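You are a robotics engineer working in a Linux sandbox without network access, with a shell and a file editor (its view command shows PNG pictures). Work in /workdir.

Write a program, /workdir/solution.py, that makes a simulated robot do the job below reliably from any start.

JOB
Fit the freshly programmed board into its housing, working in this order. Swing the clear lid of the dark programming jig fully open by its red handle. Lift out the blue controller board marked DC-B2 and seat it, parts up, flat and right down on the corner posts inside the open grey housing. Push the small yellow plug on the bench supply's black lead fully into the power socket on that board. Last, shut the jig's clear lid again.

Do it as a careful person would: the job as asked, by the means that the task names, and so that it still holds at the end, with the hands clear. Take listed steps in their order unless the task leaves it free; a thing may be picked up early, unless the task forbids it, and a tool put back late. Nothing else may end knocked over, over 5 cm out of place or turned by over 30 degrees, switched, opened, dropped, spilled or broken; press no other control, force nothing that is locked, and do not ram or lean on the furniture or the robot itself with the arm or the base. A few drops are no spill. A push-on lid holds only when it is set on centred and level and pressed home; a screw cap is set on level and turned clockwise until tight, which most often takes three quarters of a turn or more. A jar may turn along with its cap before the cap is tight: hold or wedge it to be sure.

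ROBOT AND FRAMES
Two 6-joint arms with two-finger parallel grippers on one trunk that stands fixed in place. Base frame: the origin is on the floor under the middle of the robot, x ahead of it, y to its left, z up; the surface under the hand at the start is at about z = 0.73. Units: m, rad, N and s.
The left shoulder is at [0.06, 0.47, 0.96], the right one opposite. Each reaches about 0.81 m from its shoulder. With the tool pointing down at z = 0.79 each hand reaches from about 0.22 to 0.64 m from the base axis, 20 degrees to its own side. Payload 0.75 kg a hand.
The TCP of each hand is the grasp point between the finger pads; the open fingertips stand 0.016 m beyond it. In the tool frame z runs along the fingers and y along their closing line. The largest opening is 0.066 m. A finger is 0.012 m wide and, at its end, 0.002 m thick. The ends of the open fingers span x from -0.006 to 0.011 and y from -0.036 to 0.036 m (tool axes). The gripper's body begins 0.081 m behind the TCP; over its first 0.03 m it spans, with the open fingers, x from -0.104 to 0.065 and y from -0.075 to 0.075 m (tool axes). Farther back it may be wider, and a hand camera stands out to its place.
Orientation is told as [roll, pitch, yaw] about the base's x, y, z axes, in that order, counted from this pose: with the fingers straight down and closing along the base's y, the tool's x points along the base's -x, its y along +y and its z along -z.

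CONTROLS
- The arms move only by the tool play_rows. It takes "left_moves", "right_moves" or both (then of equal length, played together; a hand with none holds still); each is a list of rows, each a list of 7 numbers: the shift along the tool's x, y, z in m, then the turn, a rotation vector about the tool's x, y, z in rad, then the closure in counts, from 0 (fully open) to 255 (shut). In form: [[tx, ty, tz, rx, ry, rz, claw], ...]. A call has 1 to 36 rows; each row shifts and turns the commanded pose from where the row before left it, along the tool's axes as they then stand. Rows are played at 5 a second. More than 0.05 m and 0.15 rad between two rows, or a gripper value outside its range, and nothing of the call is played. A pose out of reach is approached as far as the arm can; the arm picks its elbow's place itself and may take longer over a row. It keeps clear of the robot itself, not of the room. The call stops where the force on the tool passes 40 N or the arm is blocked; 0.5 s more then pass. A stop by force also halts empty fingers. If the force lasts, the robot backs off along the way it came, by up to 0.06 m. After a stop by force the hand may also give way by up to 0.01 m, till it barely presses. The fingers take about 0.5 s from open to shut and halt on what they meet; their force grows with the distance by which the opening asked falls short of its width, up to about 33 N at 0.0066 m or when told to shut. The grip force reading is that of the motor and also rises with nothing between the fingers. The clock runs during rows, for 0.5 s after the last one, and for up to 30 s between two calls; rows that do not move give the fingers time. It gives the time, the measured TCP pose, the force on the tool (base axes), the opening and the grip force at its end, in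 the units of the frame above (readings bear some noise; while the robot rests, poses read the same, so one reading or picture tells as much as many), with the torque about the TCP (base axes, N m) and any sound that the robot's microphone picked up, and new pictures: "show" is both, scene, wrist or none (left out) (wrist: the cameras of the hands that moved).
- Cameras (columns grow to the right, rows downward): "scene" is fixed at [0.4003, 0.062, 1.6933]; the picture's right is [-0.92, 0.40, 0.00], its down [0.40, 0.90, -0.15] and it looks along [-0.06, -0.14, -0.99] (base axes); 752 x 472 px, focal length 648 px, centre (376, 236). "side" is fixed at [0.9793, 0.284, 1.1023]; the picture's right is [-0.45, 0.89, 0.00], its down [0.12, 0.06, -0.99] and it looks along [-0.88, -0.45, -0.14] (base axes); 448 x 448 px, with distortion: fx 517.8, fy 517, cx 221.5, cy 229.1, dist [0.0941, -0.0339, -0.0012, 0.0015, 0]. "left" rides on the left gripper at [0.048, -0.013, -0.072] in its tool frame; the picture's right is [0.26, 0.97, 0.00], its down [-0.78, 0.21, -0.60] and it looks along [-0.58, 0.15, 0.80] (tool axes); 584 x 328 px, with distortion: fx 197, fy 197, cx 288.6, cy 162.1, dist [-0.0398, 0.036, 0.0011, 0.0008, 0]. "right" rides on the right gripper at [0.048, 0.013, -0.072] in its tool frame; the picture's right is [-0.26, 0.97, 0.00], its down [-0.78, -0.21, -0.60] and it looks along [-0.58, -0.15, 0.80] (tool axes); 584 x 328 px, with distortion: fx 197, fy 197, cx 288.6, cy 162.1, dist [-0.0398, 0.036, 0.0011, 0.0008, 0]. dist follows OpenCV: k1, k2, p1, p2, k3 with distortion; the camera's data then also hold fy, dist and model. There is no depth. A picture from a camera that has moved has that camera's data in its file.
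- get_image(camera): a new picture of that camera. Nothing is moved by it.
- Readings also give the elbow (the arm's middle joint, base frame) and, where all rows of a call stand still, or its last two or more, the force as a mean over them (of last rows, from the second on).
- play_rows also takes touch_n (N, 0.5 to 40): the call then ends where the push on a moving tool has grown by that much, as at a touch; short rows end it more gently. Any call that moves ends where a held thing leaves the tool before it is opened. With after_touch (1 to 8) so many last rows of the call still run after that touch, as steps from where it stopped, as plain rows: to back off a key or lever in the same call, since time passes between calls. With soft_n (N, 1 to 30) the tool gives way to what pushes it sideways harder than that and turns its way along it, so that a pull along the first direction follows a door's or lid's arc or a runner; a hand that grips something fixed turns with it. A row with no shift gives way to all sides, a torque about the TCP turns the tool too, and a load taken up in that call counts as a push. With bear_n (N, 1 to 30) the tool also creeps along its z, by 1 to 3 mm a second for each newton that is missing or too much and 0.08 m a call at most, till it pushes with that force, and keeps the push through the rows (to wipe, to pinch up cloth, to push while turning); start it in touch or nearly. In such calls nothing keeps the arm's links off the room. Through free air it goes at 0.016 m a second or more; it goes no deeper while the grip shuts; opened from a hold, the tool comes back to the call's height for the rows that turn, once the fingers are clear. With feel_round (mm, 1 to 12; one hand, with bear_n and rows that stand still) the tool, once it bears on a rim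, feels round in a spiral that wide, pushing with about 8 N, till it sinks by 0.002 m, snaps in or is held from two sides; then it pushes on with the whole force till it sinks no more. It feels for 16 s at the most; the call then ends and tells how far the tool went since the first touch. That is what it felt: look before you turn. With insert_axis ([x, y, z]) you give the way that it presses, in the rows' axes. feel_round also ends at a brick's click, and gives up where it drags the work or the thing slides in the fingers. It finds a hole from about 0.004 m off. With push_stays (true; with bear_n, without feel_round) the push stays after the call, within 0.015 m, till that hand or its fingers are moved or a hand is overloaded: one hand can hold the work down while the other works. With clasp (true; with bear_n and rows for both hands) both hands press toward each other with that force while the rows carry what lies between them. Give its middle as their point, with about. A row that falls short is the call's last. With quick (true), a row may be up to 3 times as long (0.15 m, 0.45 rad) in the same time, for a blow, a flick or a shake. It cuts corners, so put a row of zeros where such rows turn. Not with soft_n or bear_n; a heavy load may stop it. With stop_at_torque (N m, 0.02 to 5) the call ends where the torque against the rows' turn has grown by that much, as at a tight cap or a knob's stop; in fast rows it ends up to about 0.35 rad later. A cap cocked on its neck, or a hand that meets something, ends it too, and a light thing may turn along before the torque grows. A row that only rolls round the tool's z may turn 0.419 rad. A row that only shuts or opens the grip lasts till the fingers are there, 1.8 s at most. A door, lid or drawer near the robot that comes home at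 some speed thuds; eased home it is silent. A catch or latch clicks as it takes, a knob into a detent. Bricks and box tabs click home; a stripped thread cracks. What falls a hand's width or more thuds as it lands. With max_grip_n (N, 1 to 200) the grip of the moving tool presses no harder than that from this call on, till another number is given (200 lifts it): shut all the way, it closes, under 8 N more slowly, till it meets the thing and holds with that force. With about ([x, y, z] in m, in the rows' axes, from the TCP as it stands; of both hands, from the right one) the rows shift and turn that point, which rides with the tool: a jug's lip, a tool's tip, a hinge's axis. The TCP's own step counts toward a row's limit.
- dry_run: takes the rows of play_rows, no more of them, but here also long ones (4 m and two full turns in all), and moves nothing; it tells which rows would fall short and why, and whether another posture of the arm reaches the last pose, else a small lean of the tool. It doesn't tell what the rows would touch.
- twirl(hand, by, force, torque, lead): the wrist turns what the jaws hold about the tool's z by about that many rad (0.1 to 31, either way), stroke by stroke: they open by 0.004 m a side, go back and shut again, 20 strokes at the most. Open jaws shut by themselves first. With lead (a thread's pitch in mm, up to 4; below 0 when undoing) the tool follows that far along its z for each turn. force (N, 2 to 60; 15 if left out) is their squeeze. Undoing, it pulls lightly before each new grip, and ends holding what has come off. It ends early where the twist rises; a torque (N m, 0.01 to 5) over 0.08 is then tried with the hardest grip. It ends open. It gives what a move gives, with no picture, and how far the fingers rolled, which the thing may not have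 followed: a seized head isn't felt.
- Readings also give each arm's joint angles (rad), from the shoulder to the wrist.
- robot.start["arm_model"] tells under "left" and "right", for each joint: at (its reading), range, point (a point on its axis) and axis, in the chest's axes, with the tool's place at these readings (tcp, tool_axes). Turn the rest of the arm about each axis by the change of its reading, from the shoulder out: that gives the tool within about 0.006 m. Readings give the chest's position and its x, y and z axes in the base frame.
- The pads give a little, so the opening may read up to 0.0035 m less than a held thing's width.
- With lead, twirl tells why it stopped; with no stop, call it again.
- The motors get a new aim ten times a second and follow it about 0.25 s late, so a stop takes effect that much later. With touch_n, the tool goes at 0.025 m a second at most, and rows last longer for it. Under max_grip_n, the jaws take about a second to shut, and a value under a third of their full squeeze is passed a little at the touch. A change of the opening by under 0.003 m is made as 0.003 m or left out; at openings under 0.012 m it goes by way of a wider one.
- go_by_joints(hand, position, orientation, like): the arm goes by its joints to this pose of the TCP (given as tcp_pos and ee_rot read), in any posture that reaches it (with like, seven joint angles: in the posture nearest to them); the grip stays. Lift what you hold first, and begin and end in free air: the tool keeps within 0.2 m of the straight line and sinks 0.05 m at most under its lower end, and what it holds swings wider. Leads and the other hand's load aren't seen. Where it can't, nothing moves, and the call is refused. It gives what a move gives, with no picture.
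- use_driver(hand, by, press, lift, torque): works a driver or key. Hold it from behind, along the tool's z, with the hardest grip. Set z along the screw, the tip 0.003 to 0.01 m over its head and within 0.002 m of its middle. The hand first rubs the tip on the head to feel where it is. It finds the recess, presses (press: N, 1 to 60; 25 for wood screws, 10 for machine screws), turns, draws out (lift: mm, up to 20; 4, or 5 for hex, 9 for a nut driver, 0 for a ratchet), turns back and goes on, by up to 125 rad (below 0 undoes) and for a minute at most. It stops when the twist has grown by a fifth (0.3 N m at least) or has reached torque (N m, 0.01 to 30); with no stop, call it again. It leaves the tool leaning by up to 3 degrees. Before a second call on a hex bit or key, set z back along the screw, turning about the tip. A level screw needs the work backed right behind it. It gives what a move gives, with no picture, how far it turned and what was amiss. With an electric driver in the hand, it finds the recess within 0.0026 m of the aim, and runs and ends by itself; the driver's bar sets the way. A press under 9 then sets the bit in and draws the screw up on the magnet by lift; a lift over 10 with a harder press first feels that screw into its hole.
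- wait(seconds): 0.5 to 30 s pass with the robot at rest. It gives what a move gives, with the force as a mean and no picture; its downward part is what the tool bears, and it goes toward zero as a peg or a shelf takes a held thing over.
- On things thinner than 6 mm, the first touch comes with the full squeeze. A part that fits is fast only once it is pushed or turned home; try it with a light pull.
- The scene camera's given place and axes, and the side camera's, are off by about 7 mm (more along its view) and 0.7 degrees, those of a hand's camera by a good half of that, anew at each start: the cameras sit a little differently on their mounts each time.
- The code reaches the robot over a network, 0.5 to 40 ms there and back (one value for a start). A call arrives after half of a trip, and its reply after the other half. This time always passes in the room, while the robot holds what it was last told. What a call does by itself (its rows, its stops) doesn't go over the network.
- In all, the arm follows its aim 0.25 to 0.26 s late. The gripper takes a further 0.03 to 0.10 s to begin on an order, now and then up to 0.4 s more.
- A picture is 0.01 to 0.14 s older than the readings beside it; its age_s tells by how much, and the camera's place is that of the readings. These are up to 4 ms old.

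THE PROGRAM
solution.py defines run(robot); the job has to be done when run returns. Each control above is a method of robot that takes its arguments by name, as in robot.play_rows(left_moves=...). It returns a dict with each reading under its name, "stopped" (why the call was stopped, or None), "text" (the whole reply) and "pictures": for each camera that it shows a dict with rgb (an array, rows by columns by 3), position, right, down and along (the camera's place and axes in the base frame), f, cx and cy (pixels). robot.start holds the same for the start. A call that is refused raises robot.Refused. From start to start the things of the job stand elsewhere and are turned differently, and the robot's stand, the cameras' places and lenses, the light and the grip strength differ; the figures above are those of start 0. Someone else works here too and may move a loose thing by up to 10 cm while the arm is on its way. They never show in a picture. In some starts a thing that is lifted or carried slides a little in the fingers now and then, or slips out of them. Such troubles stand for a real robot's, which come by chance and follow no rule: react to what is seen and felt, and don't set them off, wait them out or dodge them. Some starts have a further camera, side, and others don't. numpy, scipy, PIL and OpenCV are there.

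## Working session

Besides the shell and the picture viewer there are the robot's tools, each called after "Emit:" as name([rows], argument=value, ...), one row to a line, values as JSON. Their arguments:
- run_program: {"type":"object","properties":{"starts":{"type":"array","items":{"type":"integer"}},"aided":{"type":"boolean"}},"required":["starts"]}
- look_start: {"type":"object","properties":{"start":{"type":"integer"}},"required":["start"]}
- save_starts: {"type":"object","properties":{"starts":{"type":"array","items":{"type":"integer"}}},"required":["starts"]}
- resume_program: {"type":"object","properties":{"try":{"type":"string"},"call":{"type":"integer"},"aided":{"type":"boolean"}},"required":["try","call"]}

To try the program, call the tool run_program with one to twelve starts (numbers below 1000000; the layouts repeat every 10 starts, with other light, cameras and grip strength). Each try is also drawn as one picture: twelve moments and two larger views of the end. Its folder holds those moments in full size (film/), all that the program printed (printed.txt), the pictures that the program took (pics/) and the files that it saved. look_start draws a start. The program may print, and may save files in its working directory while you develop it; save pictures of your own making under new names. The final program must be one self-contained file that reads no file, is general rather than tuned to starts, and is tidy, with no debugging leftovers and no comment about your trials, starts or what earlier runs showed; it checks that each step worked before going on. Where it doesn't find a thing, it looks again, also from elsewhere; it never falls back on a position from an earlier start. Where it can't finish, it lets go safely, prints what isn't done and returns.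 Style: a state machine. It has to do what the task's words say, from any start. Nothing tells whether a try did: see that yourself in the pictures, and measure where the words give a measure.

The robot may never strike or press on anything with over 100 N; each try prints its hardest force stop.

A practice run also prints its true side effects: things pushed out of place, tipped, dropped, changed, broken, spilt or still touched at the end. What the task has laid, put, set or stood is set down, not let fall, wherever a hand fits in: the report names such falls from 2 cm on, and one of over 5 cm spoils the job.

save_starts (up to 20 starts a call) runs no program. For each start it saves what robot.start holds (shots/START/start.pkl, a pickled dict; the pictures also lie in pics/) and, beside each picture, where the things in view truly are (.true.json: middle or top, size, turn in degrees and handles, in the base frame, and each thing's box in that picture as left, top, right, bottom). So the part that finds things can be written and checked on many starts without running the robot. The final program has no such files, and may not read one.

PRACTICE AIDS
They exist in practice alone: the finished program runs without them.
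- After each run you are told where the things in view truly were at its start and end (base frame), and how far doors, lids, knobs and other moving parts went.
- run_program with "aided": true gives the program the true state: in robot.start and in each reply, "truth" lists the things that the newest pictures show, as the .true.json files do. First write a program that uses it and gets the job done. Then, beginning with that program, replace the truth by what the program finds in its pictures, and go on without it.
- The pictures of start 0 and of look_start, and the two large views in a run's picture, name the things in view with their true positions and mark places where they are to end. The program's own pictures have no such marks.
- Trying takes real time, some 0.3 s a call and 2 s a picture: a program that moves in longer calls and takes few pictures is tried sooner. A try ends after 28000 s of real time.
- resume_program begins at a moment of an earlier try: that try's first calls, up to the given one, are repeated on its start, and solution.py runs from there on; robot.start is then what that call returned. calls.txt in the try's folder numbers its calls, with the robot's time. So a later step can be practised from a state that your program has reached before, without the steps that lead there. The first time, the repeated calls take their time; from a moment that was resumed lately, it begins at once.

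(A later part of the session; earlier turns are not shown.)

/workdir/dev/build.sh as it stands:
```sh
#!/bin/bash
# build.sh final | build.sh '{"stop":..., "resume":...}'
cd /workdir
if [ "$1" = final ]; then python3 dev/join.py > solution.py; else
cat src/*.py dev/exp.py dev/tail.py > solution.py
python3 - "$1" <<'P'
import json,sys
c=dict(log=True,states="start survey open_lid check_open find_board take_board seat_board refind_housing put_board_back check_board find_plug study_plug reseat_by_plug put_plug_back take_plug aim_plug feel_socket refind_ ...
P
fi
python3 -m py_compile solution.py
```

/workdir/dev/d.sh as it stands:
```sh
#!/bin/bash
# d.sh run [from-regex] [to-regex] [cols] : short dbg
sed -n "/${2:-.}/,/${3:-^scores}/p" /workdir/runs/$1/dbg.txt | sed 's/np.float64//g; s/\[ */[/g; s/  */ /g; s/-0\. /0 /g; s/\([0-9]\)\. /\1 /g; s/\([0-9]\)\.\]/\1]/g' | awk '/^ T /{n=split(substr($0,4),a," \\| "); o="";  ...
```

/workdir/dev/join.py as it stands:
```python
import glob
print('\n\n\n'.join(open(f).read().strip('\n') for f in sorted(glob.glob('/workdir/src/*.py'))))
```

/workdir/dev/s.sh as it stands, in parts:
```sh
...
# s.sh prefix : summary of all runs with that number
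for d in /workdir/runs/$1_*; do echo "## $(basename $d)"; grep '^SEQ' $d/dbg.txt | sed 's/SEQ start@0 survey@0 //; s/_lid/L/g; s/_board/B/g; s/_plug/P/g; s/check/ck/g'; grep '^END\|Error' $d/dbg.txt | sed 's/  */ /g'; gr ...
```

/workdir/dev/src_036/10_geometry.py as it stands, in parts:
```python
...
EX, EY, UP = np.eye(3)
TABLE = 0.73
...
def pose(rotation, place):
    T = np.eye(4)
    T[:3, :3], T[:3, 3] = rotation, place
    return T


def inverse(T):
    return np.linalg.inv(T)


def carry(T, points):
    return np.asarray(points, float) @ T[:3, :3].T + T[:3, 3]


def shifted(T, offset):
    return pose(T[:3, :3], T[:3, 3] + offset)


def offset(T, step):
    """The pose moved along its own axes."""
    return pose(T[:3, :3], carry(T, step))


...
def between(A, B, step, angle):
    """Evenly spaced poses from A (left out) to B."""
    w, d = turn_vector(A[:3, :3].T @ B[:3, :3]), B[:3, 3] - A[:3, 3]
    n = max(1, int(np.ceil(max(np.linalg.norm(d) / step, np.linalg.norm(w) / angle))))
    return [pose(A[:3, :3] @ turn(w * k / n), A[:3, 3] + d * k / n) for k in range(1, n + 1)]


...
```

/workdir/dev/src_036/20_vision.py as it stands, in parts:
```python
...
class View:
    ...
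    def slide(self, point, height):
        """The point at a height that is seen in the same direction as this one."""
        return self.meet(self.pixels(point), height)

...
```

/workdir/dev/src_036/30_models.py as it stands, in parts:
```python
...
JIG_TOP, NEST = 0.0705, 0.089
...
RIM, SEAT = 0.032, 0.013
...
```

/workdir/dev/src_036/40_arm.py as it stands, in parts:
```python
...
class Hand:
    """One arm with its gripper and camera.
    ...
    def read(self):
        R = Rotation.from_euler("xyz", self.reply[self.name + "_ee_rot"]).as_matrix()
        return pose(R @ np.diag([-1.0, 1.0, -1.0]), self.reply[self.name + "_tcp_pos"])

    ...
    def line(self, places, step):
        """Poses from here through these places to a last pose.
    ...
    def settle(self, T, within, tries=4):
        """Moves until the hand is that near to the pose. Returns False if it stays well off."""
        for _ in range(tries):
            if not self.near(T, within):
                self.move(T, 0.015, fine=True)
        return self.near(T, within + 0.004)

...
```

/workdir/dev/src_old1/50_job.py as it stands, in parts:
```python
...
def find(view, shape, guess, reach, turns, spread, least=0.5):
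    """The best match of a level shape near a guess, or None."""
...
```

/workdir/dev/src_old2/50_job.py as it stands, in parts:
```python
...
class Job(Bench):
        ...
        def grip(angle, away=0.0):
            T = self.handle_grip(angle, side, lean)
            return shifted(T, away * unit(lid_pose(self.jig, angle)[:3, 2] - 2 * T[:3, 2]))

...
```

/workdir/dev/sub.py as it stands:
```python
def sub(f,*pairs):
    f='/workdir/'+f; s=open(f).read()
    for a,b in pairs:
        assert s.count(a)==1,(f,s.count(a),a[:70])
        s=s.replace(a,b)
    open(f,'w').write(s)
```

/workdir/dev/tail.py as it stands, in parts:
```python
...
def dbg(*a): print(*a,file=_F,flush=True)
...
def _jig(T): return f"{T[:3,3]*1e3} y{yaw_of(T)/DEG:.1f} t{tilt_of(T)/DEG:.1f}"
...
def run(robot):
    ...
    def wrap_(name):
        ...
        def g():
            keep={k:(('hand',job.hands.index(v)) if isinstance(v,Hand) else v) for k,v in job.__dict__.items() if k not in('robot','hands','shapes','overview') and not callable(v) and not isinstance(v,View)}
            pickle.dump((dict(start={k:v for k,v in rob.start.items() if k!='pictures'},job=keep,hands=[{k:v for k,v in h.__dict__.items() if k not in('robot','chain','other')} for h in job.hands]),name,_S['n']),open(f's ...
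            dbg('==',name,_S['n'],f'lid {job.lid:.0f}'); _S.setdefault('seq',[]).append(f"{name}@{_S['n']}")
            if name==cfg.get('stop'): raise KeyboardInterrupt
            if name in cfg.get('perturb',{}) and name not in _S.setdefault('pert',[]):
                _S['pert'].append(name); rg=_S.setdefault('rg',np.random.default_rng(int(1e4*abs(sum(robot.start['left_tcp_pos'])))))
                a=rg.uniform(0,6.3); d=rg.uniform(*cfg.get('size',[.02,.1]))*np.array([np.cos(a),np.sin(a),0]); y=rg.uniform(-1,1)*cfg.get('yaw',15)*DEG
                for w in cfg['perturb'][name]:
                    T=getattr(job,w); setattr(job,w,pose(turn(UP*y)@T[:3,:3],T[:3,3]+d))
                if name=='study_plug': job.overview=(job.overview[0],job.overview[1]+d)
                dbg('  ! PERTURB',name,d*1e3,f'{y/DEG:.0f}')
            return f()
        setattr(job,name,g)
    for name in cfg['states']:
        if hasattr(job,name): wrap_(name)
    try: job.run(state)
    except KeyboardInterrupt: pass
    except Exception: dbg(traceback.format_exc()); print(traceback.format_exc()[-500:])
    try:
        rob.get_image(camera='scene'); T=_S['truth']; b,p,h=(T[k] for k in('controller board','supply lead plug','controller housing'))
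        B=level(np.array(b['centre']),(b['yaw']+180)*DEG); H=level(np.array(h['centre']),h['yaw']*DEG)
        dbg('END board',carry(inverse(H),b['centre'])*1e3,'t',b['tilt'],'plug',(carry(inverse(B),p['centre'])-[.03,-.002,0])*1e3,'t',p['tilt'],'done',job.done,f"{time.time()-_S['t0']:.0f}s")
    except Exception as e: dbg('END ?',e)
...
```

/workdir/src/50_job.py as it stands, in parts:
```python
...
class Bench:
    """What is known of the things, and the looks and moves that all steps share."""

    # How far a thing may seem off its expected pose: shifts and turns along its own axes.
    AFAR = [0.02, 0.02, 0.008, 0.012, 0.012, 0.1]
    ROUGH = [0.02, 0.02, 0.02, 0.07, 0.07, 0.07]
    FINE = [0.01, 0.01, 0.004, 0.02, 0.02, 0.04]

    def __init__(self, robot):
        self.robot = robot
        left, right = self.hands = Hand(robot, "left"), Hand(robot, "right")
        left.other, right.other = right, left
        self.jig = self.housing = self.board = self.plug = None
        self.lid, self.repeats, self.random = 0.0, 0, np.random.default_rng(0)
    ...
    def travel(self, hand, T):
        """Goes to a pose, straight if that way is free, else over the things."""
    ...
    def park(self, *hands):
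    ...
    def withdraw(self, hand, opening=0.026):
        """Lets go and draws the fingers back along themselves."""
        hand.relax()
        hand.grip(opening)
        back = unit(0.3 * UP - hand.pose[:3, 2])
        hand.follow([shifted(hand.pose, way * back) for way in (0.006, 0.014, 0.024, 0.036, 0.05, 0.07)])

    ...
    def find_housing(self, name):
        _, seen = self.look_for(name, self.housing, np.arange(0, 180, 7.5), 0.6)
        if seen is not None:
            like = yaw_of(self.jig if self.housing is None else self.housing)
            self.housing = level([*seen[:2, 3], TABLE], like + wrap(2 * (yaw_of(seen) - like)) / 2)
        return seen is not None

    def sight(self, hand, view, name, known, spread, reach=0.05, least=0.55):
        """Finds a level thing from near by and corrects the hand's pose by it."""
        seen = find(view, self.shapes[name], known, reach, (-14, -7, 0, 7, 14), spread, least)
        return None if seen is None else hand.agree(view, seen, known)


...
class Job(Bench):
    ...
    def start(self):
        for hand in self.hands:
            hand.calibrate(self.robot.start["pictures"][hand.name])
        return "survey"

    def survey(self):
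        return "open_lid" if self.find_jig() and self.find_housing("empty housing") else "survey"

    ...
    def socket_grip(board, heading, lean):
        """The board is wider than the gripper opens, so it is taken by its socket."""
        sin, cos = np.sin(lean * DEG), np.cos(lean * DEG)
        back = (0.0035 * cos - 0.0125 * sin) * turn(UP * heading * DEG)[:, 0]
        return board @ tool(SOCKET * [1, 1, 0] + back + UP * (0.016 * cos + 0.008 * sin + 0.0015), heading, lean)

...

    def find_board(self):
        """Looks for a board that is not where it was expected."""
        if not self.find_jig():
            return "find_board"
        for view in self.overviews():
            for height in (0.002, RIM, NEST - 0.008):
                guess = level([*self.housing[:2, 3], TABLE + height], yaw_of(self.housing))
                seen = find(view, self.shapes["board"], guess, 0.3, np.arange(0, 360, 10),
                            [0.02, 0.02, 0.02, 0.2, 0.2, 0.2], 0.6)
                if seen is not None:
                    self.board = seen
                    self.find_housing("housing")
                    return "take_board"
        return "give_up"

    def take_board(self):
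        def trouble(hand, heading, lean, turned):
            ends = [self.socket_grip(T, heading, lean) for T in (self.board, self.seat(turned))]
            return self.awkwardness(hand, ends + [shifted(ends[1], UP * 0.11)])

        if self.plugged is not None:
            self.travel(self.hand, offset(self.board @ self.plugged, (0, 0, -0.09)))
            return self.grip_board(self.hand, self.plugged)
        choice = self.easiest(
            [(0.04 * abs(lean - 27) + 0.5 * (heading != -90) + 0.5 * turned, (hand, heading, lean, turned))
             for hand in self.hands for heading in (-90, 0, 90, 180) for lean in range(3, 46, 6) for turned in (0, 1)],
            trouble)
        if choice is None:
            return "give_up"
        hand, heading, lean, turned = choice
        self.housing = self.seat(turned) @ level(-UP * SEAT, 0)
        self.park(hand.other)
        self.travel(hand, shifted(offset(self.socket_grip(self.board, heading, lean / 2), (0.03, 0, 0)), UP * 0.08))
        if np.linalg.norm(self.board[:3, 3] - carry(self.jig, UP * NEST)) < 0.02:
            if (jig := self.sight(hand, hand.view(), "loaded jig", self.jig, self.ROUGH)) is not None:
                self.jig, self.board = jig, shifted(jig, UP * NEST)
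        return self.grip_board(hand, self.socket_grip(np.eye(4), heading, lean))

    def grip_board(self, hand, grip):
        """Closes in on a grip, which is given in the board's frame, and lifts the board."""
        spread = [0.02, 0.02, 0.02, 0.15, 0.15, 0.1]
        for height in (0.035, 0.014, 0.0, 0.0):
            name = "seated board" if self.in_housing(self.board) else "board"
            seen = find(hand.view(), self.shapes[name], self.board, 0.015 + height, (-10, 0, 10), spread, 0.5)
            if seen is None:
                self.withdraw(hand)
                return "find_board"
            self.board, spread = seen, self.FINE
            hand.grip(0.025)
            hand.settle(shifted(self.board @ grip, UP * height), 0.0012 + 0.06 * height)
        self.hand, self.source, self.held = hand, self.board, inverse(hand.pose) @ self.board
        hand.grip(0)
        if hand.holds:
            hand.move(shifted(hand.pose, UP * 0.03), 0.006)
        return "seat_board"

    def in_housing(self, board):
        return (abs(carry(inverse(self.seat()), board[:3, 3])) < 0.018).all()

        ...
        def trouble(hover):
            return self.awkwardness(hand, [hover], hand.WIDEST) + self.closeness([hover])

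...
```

Emit:
run_program(starts=[411,413,416,419], aided=true)

```text
start 411: the program ran to its end; ended at 175 s after 87 calls; force stops 0; side effects: none; picture: runs/041_start411/film.png
truly, at the start (base frame, m): programming jig lid middle [0.522, 0.072, 0.843], turned to -0.0 degrees (shut 0.0, open 95.0); controller board middle [0.52, 0.074, 0.823], turned -135.0 degrees; controller housing top [0.41, -0.085, 0.741], turned -135.0 degrees; supply lead plug middle [0.443, -0.199, 0.748], turned 125.0 degrees; programming jig power button middle [0.403, 0.074, 0.758], slid to -0.0 (shut 0.0, open 0.002); firmware dial middle [0.431, 0.114, 0.76], turned to 0.0 degrees (shut 0.0, open 90.0); controller housing middle [0.41, -0.085, 0.746], turned -135.0 degrees; housing cover middle [0.156, -0.226, 0.734], turned -135.0 degrees; jig test key middle [0.485, 0.157, 0.75], slid to -0.0 (shut 0.0, open 0.002); programming jig middle [0.527, 0.067, 0.788], turned -135.0 degrees; memory chip middle [0.4, -0.279, 0.734], turned -138.0 degrees; memory chip middle [0.368, -0.31, 0.734], turned -135.0 degrees; memory chip middle [0.337, -0.342, 0.734], turned -132.0 degrees; lithium cell middle [0.218, -0.393, 0.739], turned -131.0 degrees
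truly, at the end (base frame, m): programming jig lid middle [0.58, 0.013, 0.918], turned to 95.0 degrees (shut 0.0, open 95.0); controller board middle [0.409, -0.084, 0.747], turned -135.0 degrees; controller housing top [0.41, -0.085, 0.741], turned -135.0 degrees; supply lead plug middle [0.443, -0.199, 0.748], turned 125.0 degrees; controller housing middle [0.41, -0.085, 0.746], turned -135.0 degrees; programming jig power button middle [0.402, 0.079, 0.758], slid to -0.0 (shut 0.0, open 0.002); jig spring pins middle [0.519, 0.077, 0.814], slid to -0.0 (shut 0.0, open 0.001); firmware dial middle [0.431, 0.118, 0.76], turned to 0.0 degrees (shut 0.0, open 90.0); programming jig cord middle [0.57, -0.058, 0.745]; programming jig middle [0.526, 0.069, 0.788], turned -136.0 degrees; memory chip middle [0.4, -0.279, 0.734], turned -138.0 degrees; programming jig plug middle [0.593, -0.127, 0.751], turned -134.0 degrees; memory chip middle [0.368, -0.31, 0.734], turned -135.0 degrees; supply lead middle [0.631, -0.123, 0.737]; terminal screwdriver middle [0.444, -0.346, 0.738], turned -140.0 degrees; housing cover middle [0.156, -0.226, 0.734], turned -135.0 degrees
truly, parts that move: programming jig lid turns from 0 (shut) to 95 (open) degrees: -0 at the start, -0 to 95 on the way, 95 at the end; programming jig power button slides from 0 (shut) to 2 (open) mm: -0 at the start, -0 to -0 on the way, -0 at the end; firmware dial turns from 0 (shut) to 90 (open) degrees: 0 at the start, 0 to 0 on the way, 0 at the end; jig test key slides from 0 (shut) to 2 (open) mm: -0 at the start, -0 to -0 on the way, -0 at the end; chip erase key slides from 0 (shut) to 2 (open) mm: -0 at the start, -0 to -0 on the way, -0 at the end; charger start key slides from 0 (shut) to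 2 (open) mm: -0 at the start, -0 to -0 on the way, -0 at the end; chip write key slides from 0 (shut) to 2 (open) mm: -0 at the start, -0 to -0 on the way, -0 at the end; charger storage key slides from 0 (shut) to 2 (open) mm: -0 at the start, -0 to -0 on the way, -0 at the end

start 413: the program ran to its end; ended at 280 s after 136 calls; force stops 5, the hardest at 54 N; side effects: none; picture: runs/041_start413/film.png
truly, at the start (base frame, m): programming jig lid middle [0.452, 0.001, 0.843], turned to -0.0 degrees (shut 0.0, open 95.0); controller board middle [0.449, 0.004, 0.823], turned -135.0 degrees; controller housing top [0.339, -0.156, 0.741], turned -135.0 degrees; supply lead plug middle [0.44, -0.271, 0.748], turned -122.0 degrees; firmware dial middle [0.36, 0.043, 0.76], turned to 0.0 degrees (shut 0.0, open 90.0); programming jig power button middle [0.332, 0.003, 0.758], slid to -0.0 (shut 0.0, open 0.002); controller housing middle [0.339, -0.156, 0.746], turned -135.0 degrees; jig test key middle [0.415, 0.086, 0.75], slid to -0.0 (shut 0.0, open 0.002); programming jig middle [0.456, -0.004, 0.788], turned -135.0 degrees; programming jig plug middle [0.523, -0.198, 0.751], turned -135.0 degrees; memory chip middle [0.33, -0.349, 0.734], turned -138.0 degrees; jig program key middle [0.442, 0.113, 0.75], slid to -0.0 (shut 0.0, open 0.002); programming jig cord middle [0.501, -0.129, 0.746]; memory chip middle [0.298, -0.381, 0.734], turned -135.0 degrees; terminal screwdriver middle [0.373, -0.416, 0.738], turned -140.0 degrees; memory chip middle [0.266, -0.413, 0.734], turned -132.0 degrees
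truly, at the end (base frame, m): programming jig lid middle [0.532, -0.103, 0.918], turned to 95.0 degrees (shut 0.0, open 95.0); controller board middle [0.341, -0.156, 0.747], turned -136.0 degrees; controller housing top [0.339, -0.156, 0.741], turned -136.0 degrees; supply lead plug middle [0.44, -0.271, 0.748], turned -122.0 degrees; controller housing middle [0.339, -0.156, 0.746], turned -136.0 degrees; programming jig power button middle [0.36, -0.024, 0.758], slid to -0.0 (shut 0.0, open 0.002); firmware dial middle [0.392, 0.013, 0.76], turned to 0.0 degrees (shut 0.0, open 90.0); jig spring pins middle [0.477, -0.035, 0.814], slid to -0.0 (shut 0.0, open 0.001); programming jig middle [0.483, -0.043, 0.788], turned -141.0 degrees; programming jig cord middle [0.515, -0.172, 0.746]; memory chip middle [0.33, -0.349, 0.734], turned -138.0 degrees; jig test key middle [0.451, 0.05, 0.75], slid to -0.0 (shut 0.0, open 0.002); programming jig plug middle [0.528, -0.242, 0.751], turned -142.0 degrees; memory chip middle [0.298, -0.381, 0.734], turned -135.0 degrees; jig program key middle [0.48, 0.074, 0.75], slid to -0.0 (shut 0.0, open 0.002); terminal screwdriver middle [0.373, -0.416, 0.738], turned -140.0 degrees
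truly, parts that move: programming jig lid turns from 0 (shut) to 95 (open) degrees: -0 at the start, -0 to 95 on the way, 95 at the end; firmware dial turns from 0 (shut) to 90 (open) degrees: 0 at the start, 0 to 0 on the way, 0 at the end; programming jig power button slides from 0 (shut) to 2 (open) mm: -0 at the start, -0 to -0 on the way, -0 at the end; jig test key slides from 0 (shut) to 2 (open) mm: -0 at the start, -0 to -0 on the way, -0 at the end; jig program key slides from 0 (shut) to 2 (open) mm: -0 at the start, -0 to -0 on the way, -0 at the end; chip write key slides from 0 (shut) to 2 (open) mm: -0 at the start, -0 to -0 on the way, -0 at the end; chip erase key slides from 0 (shut) to 2 (open) mm: -0 at the start, -0 to -0 on the way, -0 at the end; chip socket lever turns from 0 (shut) to 85 (open) degrees: 85 at the start, 85 to 85 on the way, 85 at the end

start 416: the program ran to its end; ended at 365 s after 189 calls; force stops 0; side effects: none; picture: runs/041_start416/film.png
truly, at the start (base frame, m): programming jig lid middle [0.558, 0.036, 0.843], turned to -0.0 degrees (shut 0.0, open 95.0); controller board middle [0.555, 0.039, 0.823], turned -135.0 degrees; controller housing top [0.446, -0.12, 0.741], turned -135.0 degrees; supply lead plug middle [0.558, -0.238, 0.748], turned -11.0 degrees; programming jig power button middle [0.438, 0.039, 0.758], slid to -0.0 (shut 0.0, open 0.002); firmware dial middle [0.466, 0.078, 0.76], turned to 0.0 degrees (shut 0.0, open 90.0); controller housing middle [0.446, -0.12, 0.746], turned -135.0 degrees; housing cover middle [0.191, -0.262, 0.734], turned -135.0 degrees; jig test key middle [0.521, 0.121, 0.75], slid to -0.0 (shut 0.0, open 0.002); jig program key middle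 [0.548, 0.148, 0.75], slid to -0.0 (shut 0.0, open 0.002); programming jig middle [0.562, 0.032, 0.788], turned -135.0 degrees
truly, at the end (base frame, m): programming jig lid middle [0.627, -0.047, 0.918], turned to 95.0 degrees (shut 0.0, open 95.0); controller board middle [0.579, 0.027, 0.824], turned -147.0 degrees; controller housing top [0.446, -0.12, 0.741], turned -135.0 degrees; supply lead plug middle [0.558, -0.238, 0.748], turned -11.0 degrees; memory chip middle [0.372, -0.378, 0.734], turned -132.0 degrees; memory chip middle [0.404, -0.346, 0.734], turned -135.0 degrees; lithium cell middle [0.254, -0.428, 0.739], turned -131.0 degrees; lithium cell middle [0.289, -0.464, 0.739], turned -133.0 degrees; memory chip middle [0.436, -0.314, 0.734], turned -138.0 degrees; lithium cell middle [0.321, -0.496, 0.739], turned -135.0 degrees; terminal screwdriver middle [0.48, -0.381, 0.738], turned -140.0 degrees; housing cover middle [0.191, -0.262, 0.734], turned -135.0 degrees; chip erase key middle [0.518, -0.479, 0.762], slid to -0.0 (shut 0.0, open 0.002); chip write key middle [0.544, -0.453, 0.762], slid to -0.0 (shut 0.0, open 0.002); charger start key middle [0.429, -0.568, 0.76], slid to -0.0 (shut 0.0, open 0.002); charger storage key middle [0.393, -0.604, 0.76], slid to -0.0 (shut 0.0, open 0.002)
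truly, parts that move: programming jig lid turns from 0 (shut) to 95 (open) degrees: -0 at the start, -0 to 95 on the way, 95 at the end; programming jig power button slides from 0 (shut) to 2 (open) mm: -0 at the start, -0 to -0 on the way, -0 at the end; firmware dial turns from 0 (shut) to 90 (open) degrees: 0 at the start, 0 to 0 on the way, 0 at the end; jig test key slides from 0 (shut) to 2 (open) mm: -0 at the start, -0 to -0 on the way, -0 at the end; jig program key slides from 0 (shut) to 2 (open) mm: -0 at the start, -0 to -0 on the way, -0 at the end; chip erase key slides from 0 (shut) to 2 (open) mm: -0 at the start, -0 to -0 on the way, -0 at the end; charger start key slides from 0 (shut) to 2 (open) mm: -0 at the start, -0 to -0 on the way, -0 at the end; chip write key slides from 0 (shut) to 2 (open) mm: -0 at the start, -0 to -0 on the way, -0 at the end
Not done: seat the board in the housing; plug the supply lead in; shut the jig's lid

start 419: the program ran to its end; ended at 186 s after 92 calls; force stops 1, the hardest at 40 N; side effects: none; picture: runs/041_start419/film.png
truly, at the start (base frame, m): programming jig lid middle [0.522, 0.072, 0.843], turned to -0.0 degrees (shut 0.0, open 95.0); controller board middle [0.52, 0.074, 0.823], turned -135.0 degrees; controller housing top [0.41, -0.085, 0.741], turned -135.0 degrees; supply lead plug middle [0.412, -0.236, 0.748], turned -61.0 degrees; firmware dial middle [0.431, 0.114, 0.76], turned to 0.0 degrees (shut 0.0, open 90.0); programming jig power button middle [0.403, 0.074, 0.758], slid to -0.0 (shut 0.0, open 0.002); jig spring pins middle [0.52, 0.074, 0.813], slid to 0.0012 (shut 0.0, open 0.001); jig test key middle [0.485, 0.157, 0.75], slid to -0.0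 (shut 0.0, open 0.002); jig program key middle [0.512, 0.183, 0.75], slid to -0.0 (shut 0.0, open 0.002); programming jig middle [0.527, 0.067, 0.788], turned -135.0 degrees; controller housing middle [0.41, -0.085, 0.746], turned -135.0 degrees; housing cover middle [0.156, -0.226, 0.734], turned -135.0 degrees; memory chip middle [0.4, -0.279, 0.734], turned -138.0 degrees
truly, at the end (base frame, m): programming jig lid middle [0.581, 0.01, 0.918], turned to 94.9 degrees (shut 0.0, open 95.0); controller board middle [0.408, -0.084, 0.747], turned -135.0 degrees; controller housing top [0.41, -0.085, 0.741], turned -135.0 degrees; supply lead plug middle [0.412, -0.236, 0.748], turned -61.0 degrees; controller housing middle [0.41, -0.085, 0.746], turned -135.0 degrees; programming jig power button middle [0.403, 0.075, 0.758], slid to -0.0 (shut 0.0, open 0.002); jig spring pins middle [0.52, 0.074, 0.814], slid to -0.0 (shut 0.0, open 0.001); firmware dial middle [0.432, 0.115, 0.76], turned to 0.0 degrees (shut 0.0, open 90.0); programming jig cord middle [0.57, -0.06, 0.746]; programming jig middle [0.527, 0.066, 0.788], turned -136.0 degrees; memory chip middle [0.4, -0.279, 0.734], turned -138.0 degrees; programming jig plug middle [0.594, -0.128, 0.751], turned -133.0 degrees; memory chip middle [0.368, -0.31, 0.734], turned -135.0 degrees; supply lead middle [0.631, -0.138, 0.74]; terminal screwdriver middle [0.444, -0.346, 0.738], turned -140.0 degrees; housing cover middle [0.156, -0.226, 0.734], turned -135.0 degrees
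truly, parts that move: programming jig lid turns from 0 (shut) to 95 (open) degrees: -0 at the start, -0 to 95 on the way, 94.9 at the end; firmware dial turns from 0 (shut) to 90 (open) degrees: 0 at the start, 0 to 0 on the way, 0 at the end; programming jig power button slides from 0 (shut) to 2 (open) mm: -0 at the start, -0 to -0 on the way, -0 at the end; jig spring pins slides from 0 (shut) to 1 (open) mm: 1.2 at the start, -0 to 1.2 on the way, -0 at the end; jig test key slides from 0 (shut) to 2 (open) mm: -0 at the start, -0 to -0 on the way, -0 at the end; jig program key slides from 0 (shut) to 2 (open) mm: -0 at the start, -0 to -0 on the way, -0 at the end; chip erase key slides from 0 (shut) to 2 (open) mm: -0 at the start, -0 to -0 on the way, -0 at the end; charger start key slides from 0 (shut) to 2 (open) mm: -0 at the start, -0 to -0 on the way, -0 at the end
```

```bash
cd /workdir && for d in runs/041_*; do echo "## $d"; grep '^SEQ' $d/dbg.txt | sed 's/SEQ start@0 survey@0 //; s/_lid/L/g; s/_board/B/g; s/_plug/P/g; s/check/ck/g'; grep '  ! ' $d/dbg.txt | tr '\n' ';' | sed 's/  ! PERTURB//g; s/  */ /g' | cut -c1-400; echo; grep '^END' $d/dbg.txt; done
```

```text
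## runs/041_start411
openL@4 ck_open@41 takeB@47 seatB@61 ckB@81 findP@86
 open_lid [ 17.2 -23.8 0. ] -6; take_board [-11.9 24.2 0. ] 4;

END board [ 0.  -1.4  1. ] t 0 plug [ -87.3 -103.4    1. ] t 0 done 2 299s
## runs/041_start413
openL@4 ck_open@40 takeB@46 seatB@70 findB@73 takeB@78 findB@89 takeB@94 seatB@110 ckB@129 findP@135
 open_lid [-39. 31.6 0. ] -9; take_board [-39.1 -59.5 0. ] 3; ! 79 play_rows stopped in row 18 (left hand): the force on the tool passed its limit at 40 N (the readings are from after the stop); the commanded pose is now the measured one []; ! 82 play_rows stopped in row 10 (left hand): the force on the tool passed its limit at 54 N (the readings are from after the stop); the commanded pose is now

END board [-1.4  1.4  1. ] t 0 plug [ -38.7 -149.5    1. ] t 0 done 2 441s
## runs/041_start416
openL@4 ck_open@41 takeB@47 findB@53 takeB@58 findB@63 takeB@68 findB@73 takeB@78 findB@83 takeB@88 findB@93 takeB@98 findB@103 takeB@108 findB@113 takeB@118 findB@123 takeB@128 findB@133 takeB@138 findB@143 takeB@148 findB@153 takeB@158 findB@163 takeB@168 findB@173 takeB@178 findB@183 give_up@188 finish@188
 open_lid [18.5 21.5 0. ] -1; take_board [-48.5 -31.4 0. ] 9;

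END board [-198.    -9.9   78. ] t 0 plug [-191.9 -208.8  -76. ] t 0 done 1 569s
## runs/041_start419
openL@4 ck_open@45 takeB@51 seatB@66 ckB@86 findP@91
 open_lid [39.4 0.5 0. ] -4; ! 32 play_rows stopped in row 6 (right hand): the force on the tool passed its limit at 40 N (the readings are from after the stop); the commanded pose is now the measured one []; take_board [56.9 11.6 0. ] -3;

END board [ 0.7 -2.1  1. ] t 0 plug [-134.7 -108.3    1. ] t 0 done 2 311s
```

```bash
cd /workdir && dev/d.sh 041_start416 '== take_board 47' '== take_board 68' | cut -c1-170 | head -50; grep '^scores' runs/041_start416/dbg.txt | tr ' ' '\n' | awk -F: '$1>=47 && $1<=70' | tr '\n' ' '; ls runs/041_start416/ov | tr '\n' ' ' | cut -c1-300
```

```text
== take_board 47 lid 95
 ! PERTURB take_board [-48.5 -31.4 0 ] 9
 choice ['right', 0, 27, 0] 13.36 2.3s
48 r at [486.6 -9.1 918.6] miss [16 12.9 -7.7] 1.7 w65.9 
 T | brd 556,38,824 y-135 t0 | hou 446,-120,746 y-135 t0 | jig 563,31,788 y-135 t0 | lid 95.0 | plg 558,-238,748 y-11 t0
52 r grip (0.026,) w25.7 0.0
53 r at [471.1 -26.6 965.7] miss [4.7 4.8 11.1] 1.6 w25.7 
== find_board 53 lid 95
54 r at [308.9 -362.8 1071.9] miss [1.1 2.8 -1.9] 0.6 w25.7 
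== take_board 58 lid 95
 choice ['left', -90, 39, 0] 26.89 2.4s
59 l at [541.3 108.1 829.4] miss [1.8 -4.3 0.1] 1.6 w66.1 
 T | brd 562,34,824 y-139 t0 | jig 569,27,788 y-138 t0
62 l grip (0.026,) w25.9 0.0
63 l at [528.9 106.4 890.2] miss [1.4 4.6 8.7] 1.1 w25.9 
== find_board 63 lid 95
64 l at [309.7 361.5 1075.7] miss [0.3 -1.5 -5.7] 1.5 w25.9 
== take_board 68 lid 95
47:0.79 49:0.36 50:0.49 56:0.88 57:0.67 58:0.74 60:0.23 66:0.87 67:0.77 68:0.73 70:0.20 000.jpg 003.jpg 004.jpg 006.jpg 009.jpg 016.jpg 018.jpg 020.jpg 046.jpg 047.jpg 049.jpg 050.jpg 056.jpg 057.jpg 058.jpg 060.jpg 066.jpg 067.jpg 068.jpg 070.jpg 076.jpg 077.jpg 078.jpg 080.jpg 086.jpg 087.jpg 088.jpg 090.jpg 096.jpg 097.jpg 098.jpg 100.jpg 106.jpg 107.jpg 108.jpg 110.jpg 116.jpg 117.
```

```bash
cd /workdir && dev/d.sh 041_start413 '== take_board 46' '== seat_board 110' | cut -c1-190 | head -90; grep '^scores' runs/041_start413/dbg.txt | tr ' ' '\n' | awk -F: '$1>=46 && $1<=110' | tr '\n' ' '
```

```text
== take_board 46 lid 95
 ! PERTURB take_board [-39.1 -59.5 0 ] 3
 choice ['right', -90, 21, 1] 5.69 1.8s
47 r at [411.8 -22.7 907.3] miss [1.9 1.9 4.9] 0.8 w65.8 
 T | brd 449,5,824 y-136 t0 | hou 339,-156,746 y-135 t0 | jig 456,-3,788 y-136 t0 | lid 95.0 | plg 440,-271,748 y-122 t0
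 agree r [423 7.9 730 ] y46.8 t0.0 twist [-1.8 -1.8 0.3] shift [-24.7 -2 -3.9]
50 r grip (0.025,) w25.8 0.1
51 r at [422 3 884] miss [21.9 26.5 -10.8] 3.0 w25.8 
52 r at [424.9 8.5 880.6] miss [19 21 -7.4] 4.8 w25.8 
53 r at [421.7 1.6 897.9] miss [22.2 27.9 -24.7] 3.6 w25.8 
54 r at [423.1 4.1 907.1] miss [20.8 25.4 -33.9] 5.0 w25.8 
55 r grip (0.025,) w25.8 0.2
56 r at [430.2 8.7 867.3] miss [15.2 19.2 -15.1] 2.7 w25.8 
57 r at [430.5 10.4 887.5] miss [14.9 17.5 -35.3] 4.5 w25.8 
58 r at [432.1 12 911.6] miss [13.3 15.9 -59.4] 6.3 w25.8 
59 r at [431.7 10.8 873.5] miss [13.7 17.1 -21.3] 4.0 w25.8 
60 r grip (0.025,) w25.8 0.0
61 r at [435.6 15 887.2] miss [10.1 11.9 -49.7] 5.4 w25.8 
62 r at [435.5 16.2 892.1] miss [10.2 10.7 -54.6] 5.6 w25.8 
63 r at [435.9 16.5 899.1] miss [9.8 10.4 -61.6] 6.6 w25.8 
64 r at [434.6 14.4 879.8] miss [11.1 12.5 -42.3] 4.6 w25.8 
65 r grip (0.025,) w25.8 0.0
66 r at [437.1 16.8 902.2] miss [8.7 9.7 -64.5] 6.7 w25.8 
67 r at [435.9 15.6 883.9] miss [9.9 10.9 -46.2] 5.3 w25.8 
68 r at [438.8 19.2 900.3] miss [7 7.3 -62.6] 7.3 w25.8 
69 r at [435.8 15.9 894.7] miss [10 10.6 -57 ] 5.8 w25.8 
70 r grip (0,) w0.0 26.0
== seat_board 70 lid 95
72 r grip (0.026,) w25.9 0.1
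73 r at [414.1 16.5 939.3] miss [3.1 3.3 20.5] 0.9 w25.9 
== find_board 73 lid 95
74 r at [305.9 -361.2 1066.1] miss [4.1 1.2 3.9] 1.3 w25.9 
== take_board 78 lid 95
 choice ['left', -90, 39, 1] 25.68 2.1s
 ! 79 play_rows stopped in row 18 (left hand): the force on the tool passed its limit at 40 N (the readings are from after the sto
79 l at [470 45.8 835.4] miss [-2.2 -3.7 -7.3] 0.5 w65.8 
 T | brd 454,0,826 y-137 t2 | jig 460,-5,791 y-137 t2
81 l grip (0.025,) w25.1 1.8
 ! 82 play_rows stopped in row 10 (left hand): the force on the tool passed its limit at 54 N (the readings are from after the sto
82 l at [489.8 -17.2 830.2] miss [-20.2 -8.1 -45.4] 2.3 w24.2 
 ! 83 play_rows stopped in row 10 (left hand): the force on the tool passed its limit at 43 N (the readings are from after the sto
83 l at [491.4 -20.5 829.8] miss [-21.8 -4.8 -45 ] 4.0 w24.2 
 ! 84 play_rows stopped in row 7 (left hand): the force on the tool passed its limit at 40 N (the readings are from after the stop
84 l at [491.7 -20.7 829.8] miss [-22.1 -4.6 -45 ] 4.2 w24.2 
 ! 85 play_rows stopped in row 7 (left hand): the force on the tool passed its limit at 40 N (the readings are from after the stop
85 l at [492.1 -20.8 829.9] miss [-22.5 -4.5 -45.1] 4.5 w24.2 
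 T | brd 476,-38,823 y-141 t0 | jig 483,-43,788 y-141 t0
88 l grip (0.026,) w24.3 0.0
89 l at [467.8 8.2 883.9] miss [1.5 2.7 4.2] 0.3 w24.6 
== find_board 89 lid 95
90 l at [304.8 364.1 1070.5] miss [5.2 -4.1 -0.5] 1.4 w24.6 
 T | brd 475,-35,824 y-140 t0
== take_board 94 lid 95
 choice ['left', -90, 39, 0] 1.36 2.1s
95 l at [464 11.3 924.1] miss [17.8 -12.7 6.3] 0.3 w65.9 
 agree l [479 -40.7 730 ] y39.4 t0.0 twist [-1.4 0.4 -1.2] shift [2.6 -7.3 -2.3]
98 l grip (0.025,) w25.1 0.0
99 l at [496.9 -17.1 864 ] miss [2.2 -1.2 10.3] 1.7 w25.1 
100 l at [498.3 -17.8 872.3] miss [0.8 -0.5 2 ] 0.6 w25.1 
101 l grip (0.025,) w25.1 0.0
102 l at [496.3 -21.3 852.1] miss [-0.1 0.7 -2 ] 0.6 w25.1 
103 l at [497.2 -22.7 851.4] miss [-1 2.1 -1.3] 0.2 w25.1 
104 l at [496.9 -20.3 848.9] miss [-0.7 -0.3 1.2] 0.2 w25.1 
105 l grip (0.025,) w25.1 0.0
106 l at [496.2 -21.3 837.6] miss [-0.3 0.9 -1.8] 0.5 w25.1 
107 l at [495.8 -20.3 836.3] miss [0.1 -0.1 -0.5] 0.4 w25.1 
108 l grip (0.025,) w25.1 0.1
109 l grip (0,) w13.0 32.7
110 l at [494.3 -17.9 859.7] miss [1.6 -2.3 6.3] 0.7 w13.0 
== seat_board 110 lid 95
46:0.94 48:0.86 49:0.90 55:0.89 60:0.92 65:0.91 76:0.82 77:0.63 78:0.95 80:0.59 86:0.40 92:0.85 93:0.95 94:0.95 96:0.81 97:0.91 101:0.86 105:0.84 108:0.81 
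```

```bash
cd /workdir && python3 - <<'EOF'
exec(open('dev/sub.py').read())
sub('src/50_job.py',
('''    def find_board(self):
''','''    def resting_place(self, view, place):
        """A picture from afar tells little of a thing's height, so it is taken to lie on top of what stands there."""
        for frame, size, height in ((self.jig, 0.115, NEST), (self.housing, 0.085, RIM)):
            top = view.slide(place, TABLE + height)
            if abs(carry(inverse(frame), top)[:2]).max() < size:
                return top
        return view.slide(place, TABLE + 0.002)

    def find_board(self):
'''),
('for height in (0.002, RIM, NEST - 0.008):','for height in (RIM, NEST, 0.002):'),
('''                    self.board = seen
                    self.find_housing("housing")
''','''                    self.find_housing("housing")
                    self.board = pose(seen[:3, :3], self.resting_place(view, seen[:3, 3]))
'''),
('''        self.park(hand.other)
        self.travel(hand, shifted(offset(self.socket_grip(self.board, heading, lean / 2), (0.03, 0, 0)), UP * 0.08))
        if np.linalg.norm(self.board[:3, 3] - carry(self.jig, UP * NEST)) < 0.02:
            if (jig := self.sight(hand, hand.view(), "loaded jig", self.jig, self.ROUGH)) is not None:
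                self.jig, self.board = jig, shifted(jig, UP * NEST)
        return self.grip_board(hand, self.socket_grip(np.eye(4), heading, lean))
''','''        foreseen = trouble(hand, heading, lean, 0)
        self.park(hand.other)
        self.travel(hand, shifted(offset(self.socket_grip(self.board, heading, lean / 2), (0.03, 0, 0)), UP * 0.08))
        view, in_jig = hand.view(), inverse(self.jig) @ self.board
        if np.linalg.norm(in_jig[:3, 3] - UP * NEST) < 0.02:
            if (jig := self.sight(hand, view, "loaded jig", self.jig, self.ROUGH)) is not None:
                self.jig, self.board = jig, jig @ in_jig
        if not self.sight_board(view, 0.06, self.LOOSE):
            return "find_board"
        if trouble(hand, heading, lean, 0) > foreseen + 5:
            return "take_board"
        return self.grip_board(hand, self.socket_grip(np.eye(4), heading, lean))

    def sight_board(self, view, reach, spread):
        name = "seated board" if self.in_housing(self.board) else "board"
        seen = find(view, self.shapes[name], self.board, reach, (-10, 0, 10), spread, 0.5)
        if seen is not None:
            self.board = seen
        return seen is not None
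'''),
('''        spread = [0.02, 0.02, 0.02, 0.15, 0.15, 0.1]
        for height in (0.035, 0.014, 0.0, 0.0):
            name = "seated board" if self.in_housing(self.board) else "board"
            seen = find(hand.view(), self.shapes[name], self.board, 0.015 + height, (-10, 0, 10), spread, 0.5)
            if seen is None:
                self.withdraw(hand)
                return "find_board"
            self.board, spread = seen, self.FINE
            hand.grip(0.025)
            hand.settle(shifted(self.board @ grip, UP * height), 0.0012 + 0.06 * height)
''','''        hand.grip(0.025)
        for height in (0.035, 0.014, 0.0, 0.0):
            if not (hand.settle(shifted(self.board @ grip, UP * height), 0.0012 + 0.06 * height)
                    and self.sight_board(hand.view(), 0.015 + 0.5 * height, self.FINE)):
                self.withdraw(hand)
                return "find_board"
'''),
('''            self.travel(self.hand, offset(self.board @ self.plugged, (0, 0, -0.09)))
            return self.grip_board(self.hand, self.plugged)
''','''            self.travel(self.hand, offset(self.board @ self.plugged, (0, 0, -0.09)))
            seen = self.sight_board(self.hand.view(), 0.06, self.LOOSE)
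            return self.grip_board(self.hand, self.plugged) if seen else "find_board"
'''),
('''    ROUGH = [''','''    LOOSE = [0.02, 0.02, 0.02, 0.17, 0.17, 0.1]
    ROUGH = ['''),
('''                seen = find(view, self.shapes["board"], guess, 0.3, np.arange(0, 360, 10),
                            [0.02, 0.02, 0.02, 0.2, 0.2, 0.2], 0.6)
''','''                seen = find(view, self.shapes["board"], guess, 0.3, np.arange(0, 360, 10), self.LOOSE, 0.6)
'''))
sub('dev/tail.py',
('''    for name in cfg['states']:
''','''    if cfg.get('dropboard'):
        for k,opt in enumerate(cfg['dropboard']):
            try: os.mkdir(f"/tmp/slot_{cfg['key']}_{k}"); break
            except FileExistsError: pass
        f0=Hand.follow; cnt=[0]
        def fd(s,poses,force=None,**kw):
            if s.holds and job.held is not None and job.done==1 and cnt[0]>=0:
                cnt[0]+=1
                if cnt[0]-1==opt[0]:
                    cnt[0]=-1; p=between(s.pose,poses[-1],0.004,0.02); n=max(1,int(len(p)*opt[1]))
                    f0(s,s.line([p[n-1]],0.02)); dbg('  ! DROP',opt,'board',_jig(inverse(job.jig)@s.pose@job.held)); s.grip(0.018); s.grip(0)
                    return f0(s,s.line([poses[-1]],0.02),force,**kw)
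            return f0(s,poses,force,**kw)
        Hand.follow=fd
    for name in cfg['states']:
'''))
EOF
sed -n '/def grip_board/,/def in_housing/p' src/50_job.py
```

```text
    def grip_board(self, hand, grip):
        """Closes in on a grip, which is given in the board's frame, and lifts the board."""
        hand.grip(0.025)
        for height in (0.035, 0.014, 0.0, 0.0):
            if not (hand.settle(shifted(self.board @ grip, UP * height), 0.0012 + 0.06 * height)
                    and self.sight_board(hand.view(), 0.015 + 0.5 * height, self.FINE)):
                self.withdraw(hand)
                return "find_board"
        self.hand, self.source, self.held = hand, self.board, inverse(hand.pose) @ self.board
        hand.grip(0)
        if hand.holds:
            hand.move(shifted(hand.pose, UP * 0.03), 0.006)
        return "seat_board"

    def in_housing(self, board):
```

```bash
cd /workdir && dev/build.sh '{"key":"a","dropboard":[[0,0.4],[0,1.0],[2,0.15],[2,0.3],[2,0.45],[2,0.6],[2,0.75],[2,0.95]],"stop":"find_plug"}'; cat > dev/p.sh <<'EOF'
#!/bin/bash
for d in /workdir/runs/$1_*; do echo "## $(basename $d)"; grep '^SEQ' $d/dbg.txt | sed 's/SEQ start@0 survey@0 //; s/_lid/L/g; s/_board/B/g; s/_plug/P/g; s/check/ck/g' | cut -c1-330; grep '  ! ' $d/dbg.txt | sed "s/  ! //; s/play_rows //; s/None \[('heard', //; s/)\]//; s/stopped in row [0-9]* //; s/; the commanded.*//; s/the force on the tool passed its limit at //; s/(the readings.*//; s/  */ /g" | tr '\n' ';' | cut -c1-330; echo; grep '^END\|Error' $d/dbg.txt | sed 's/  */ /g'; done
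EOF
chmod +x dev/p.sh
```

```text
(no output)
```

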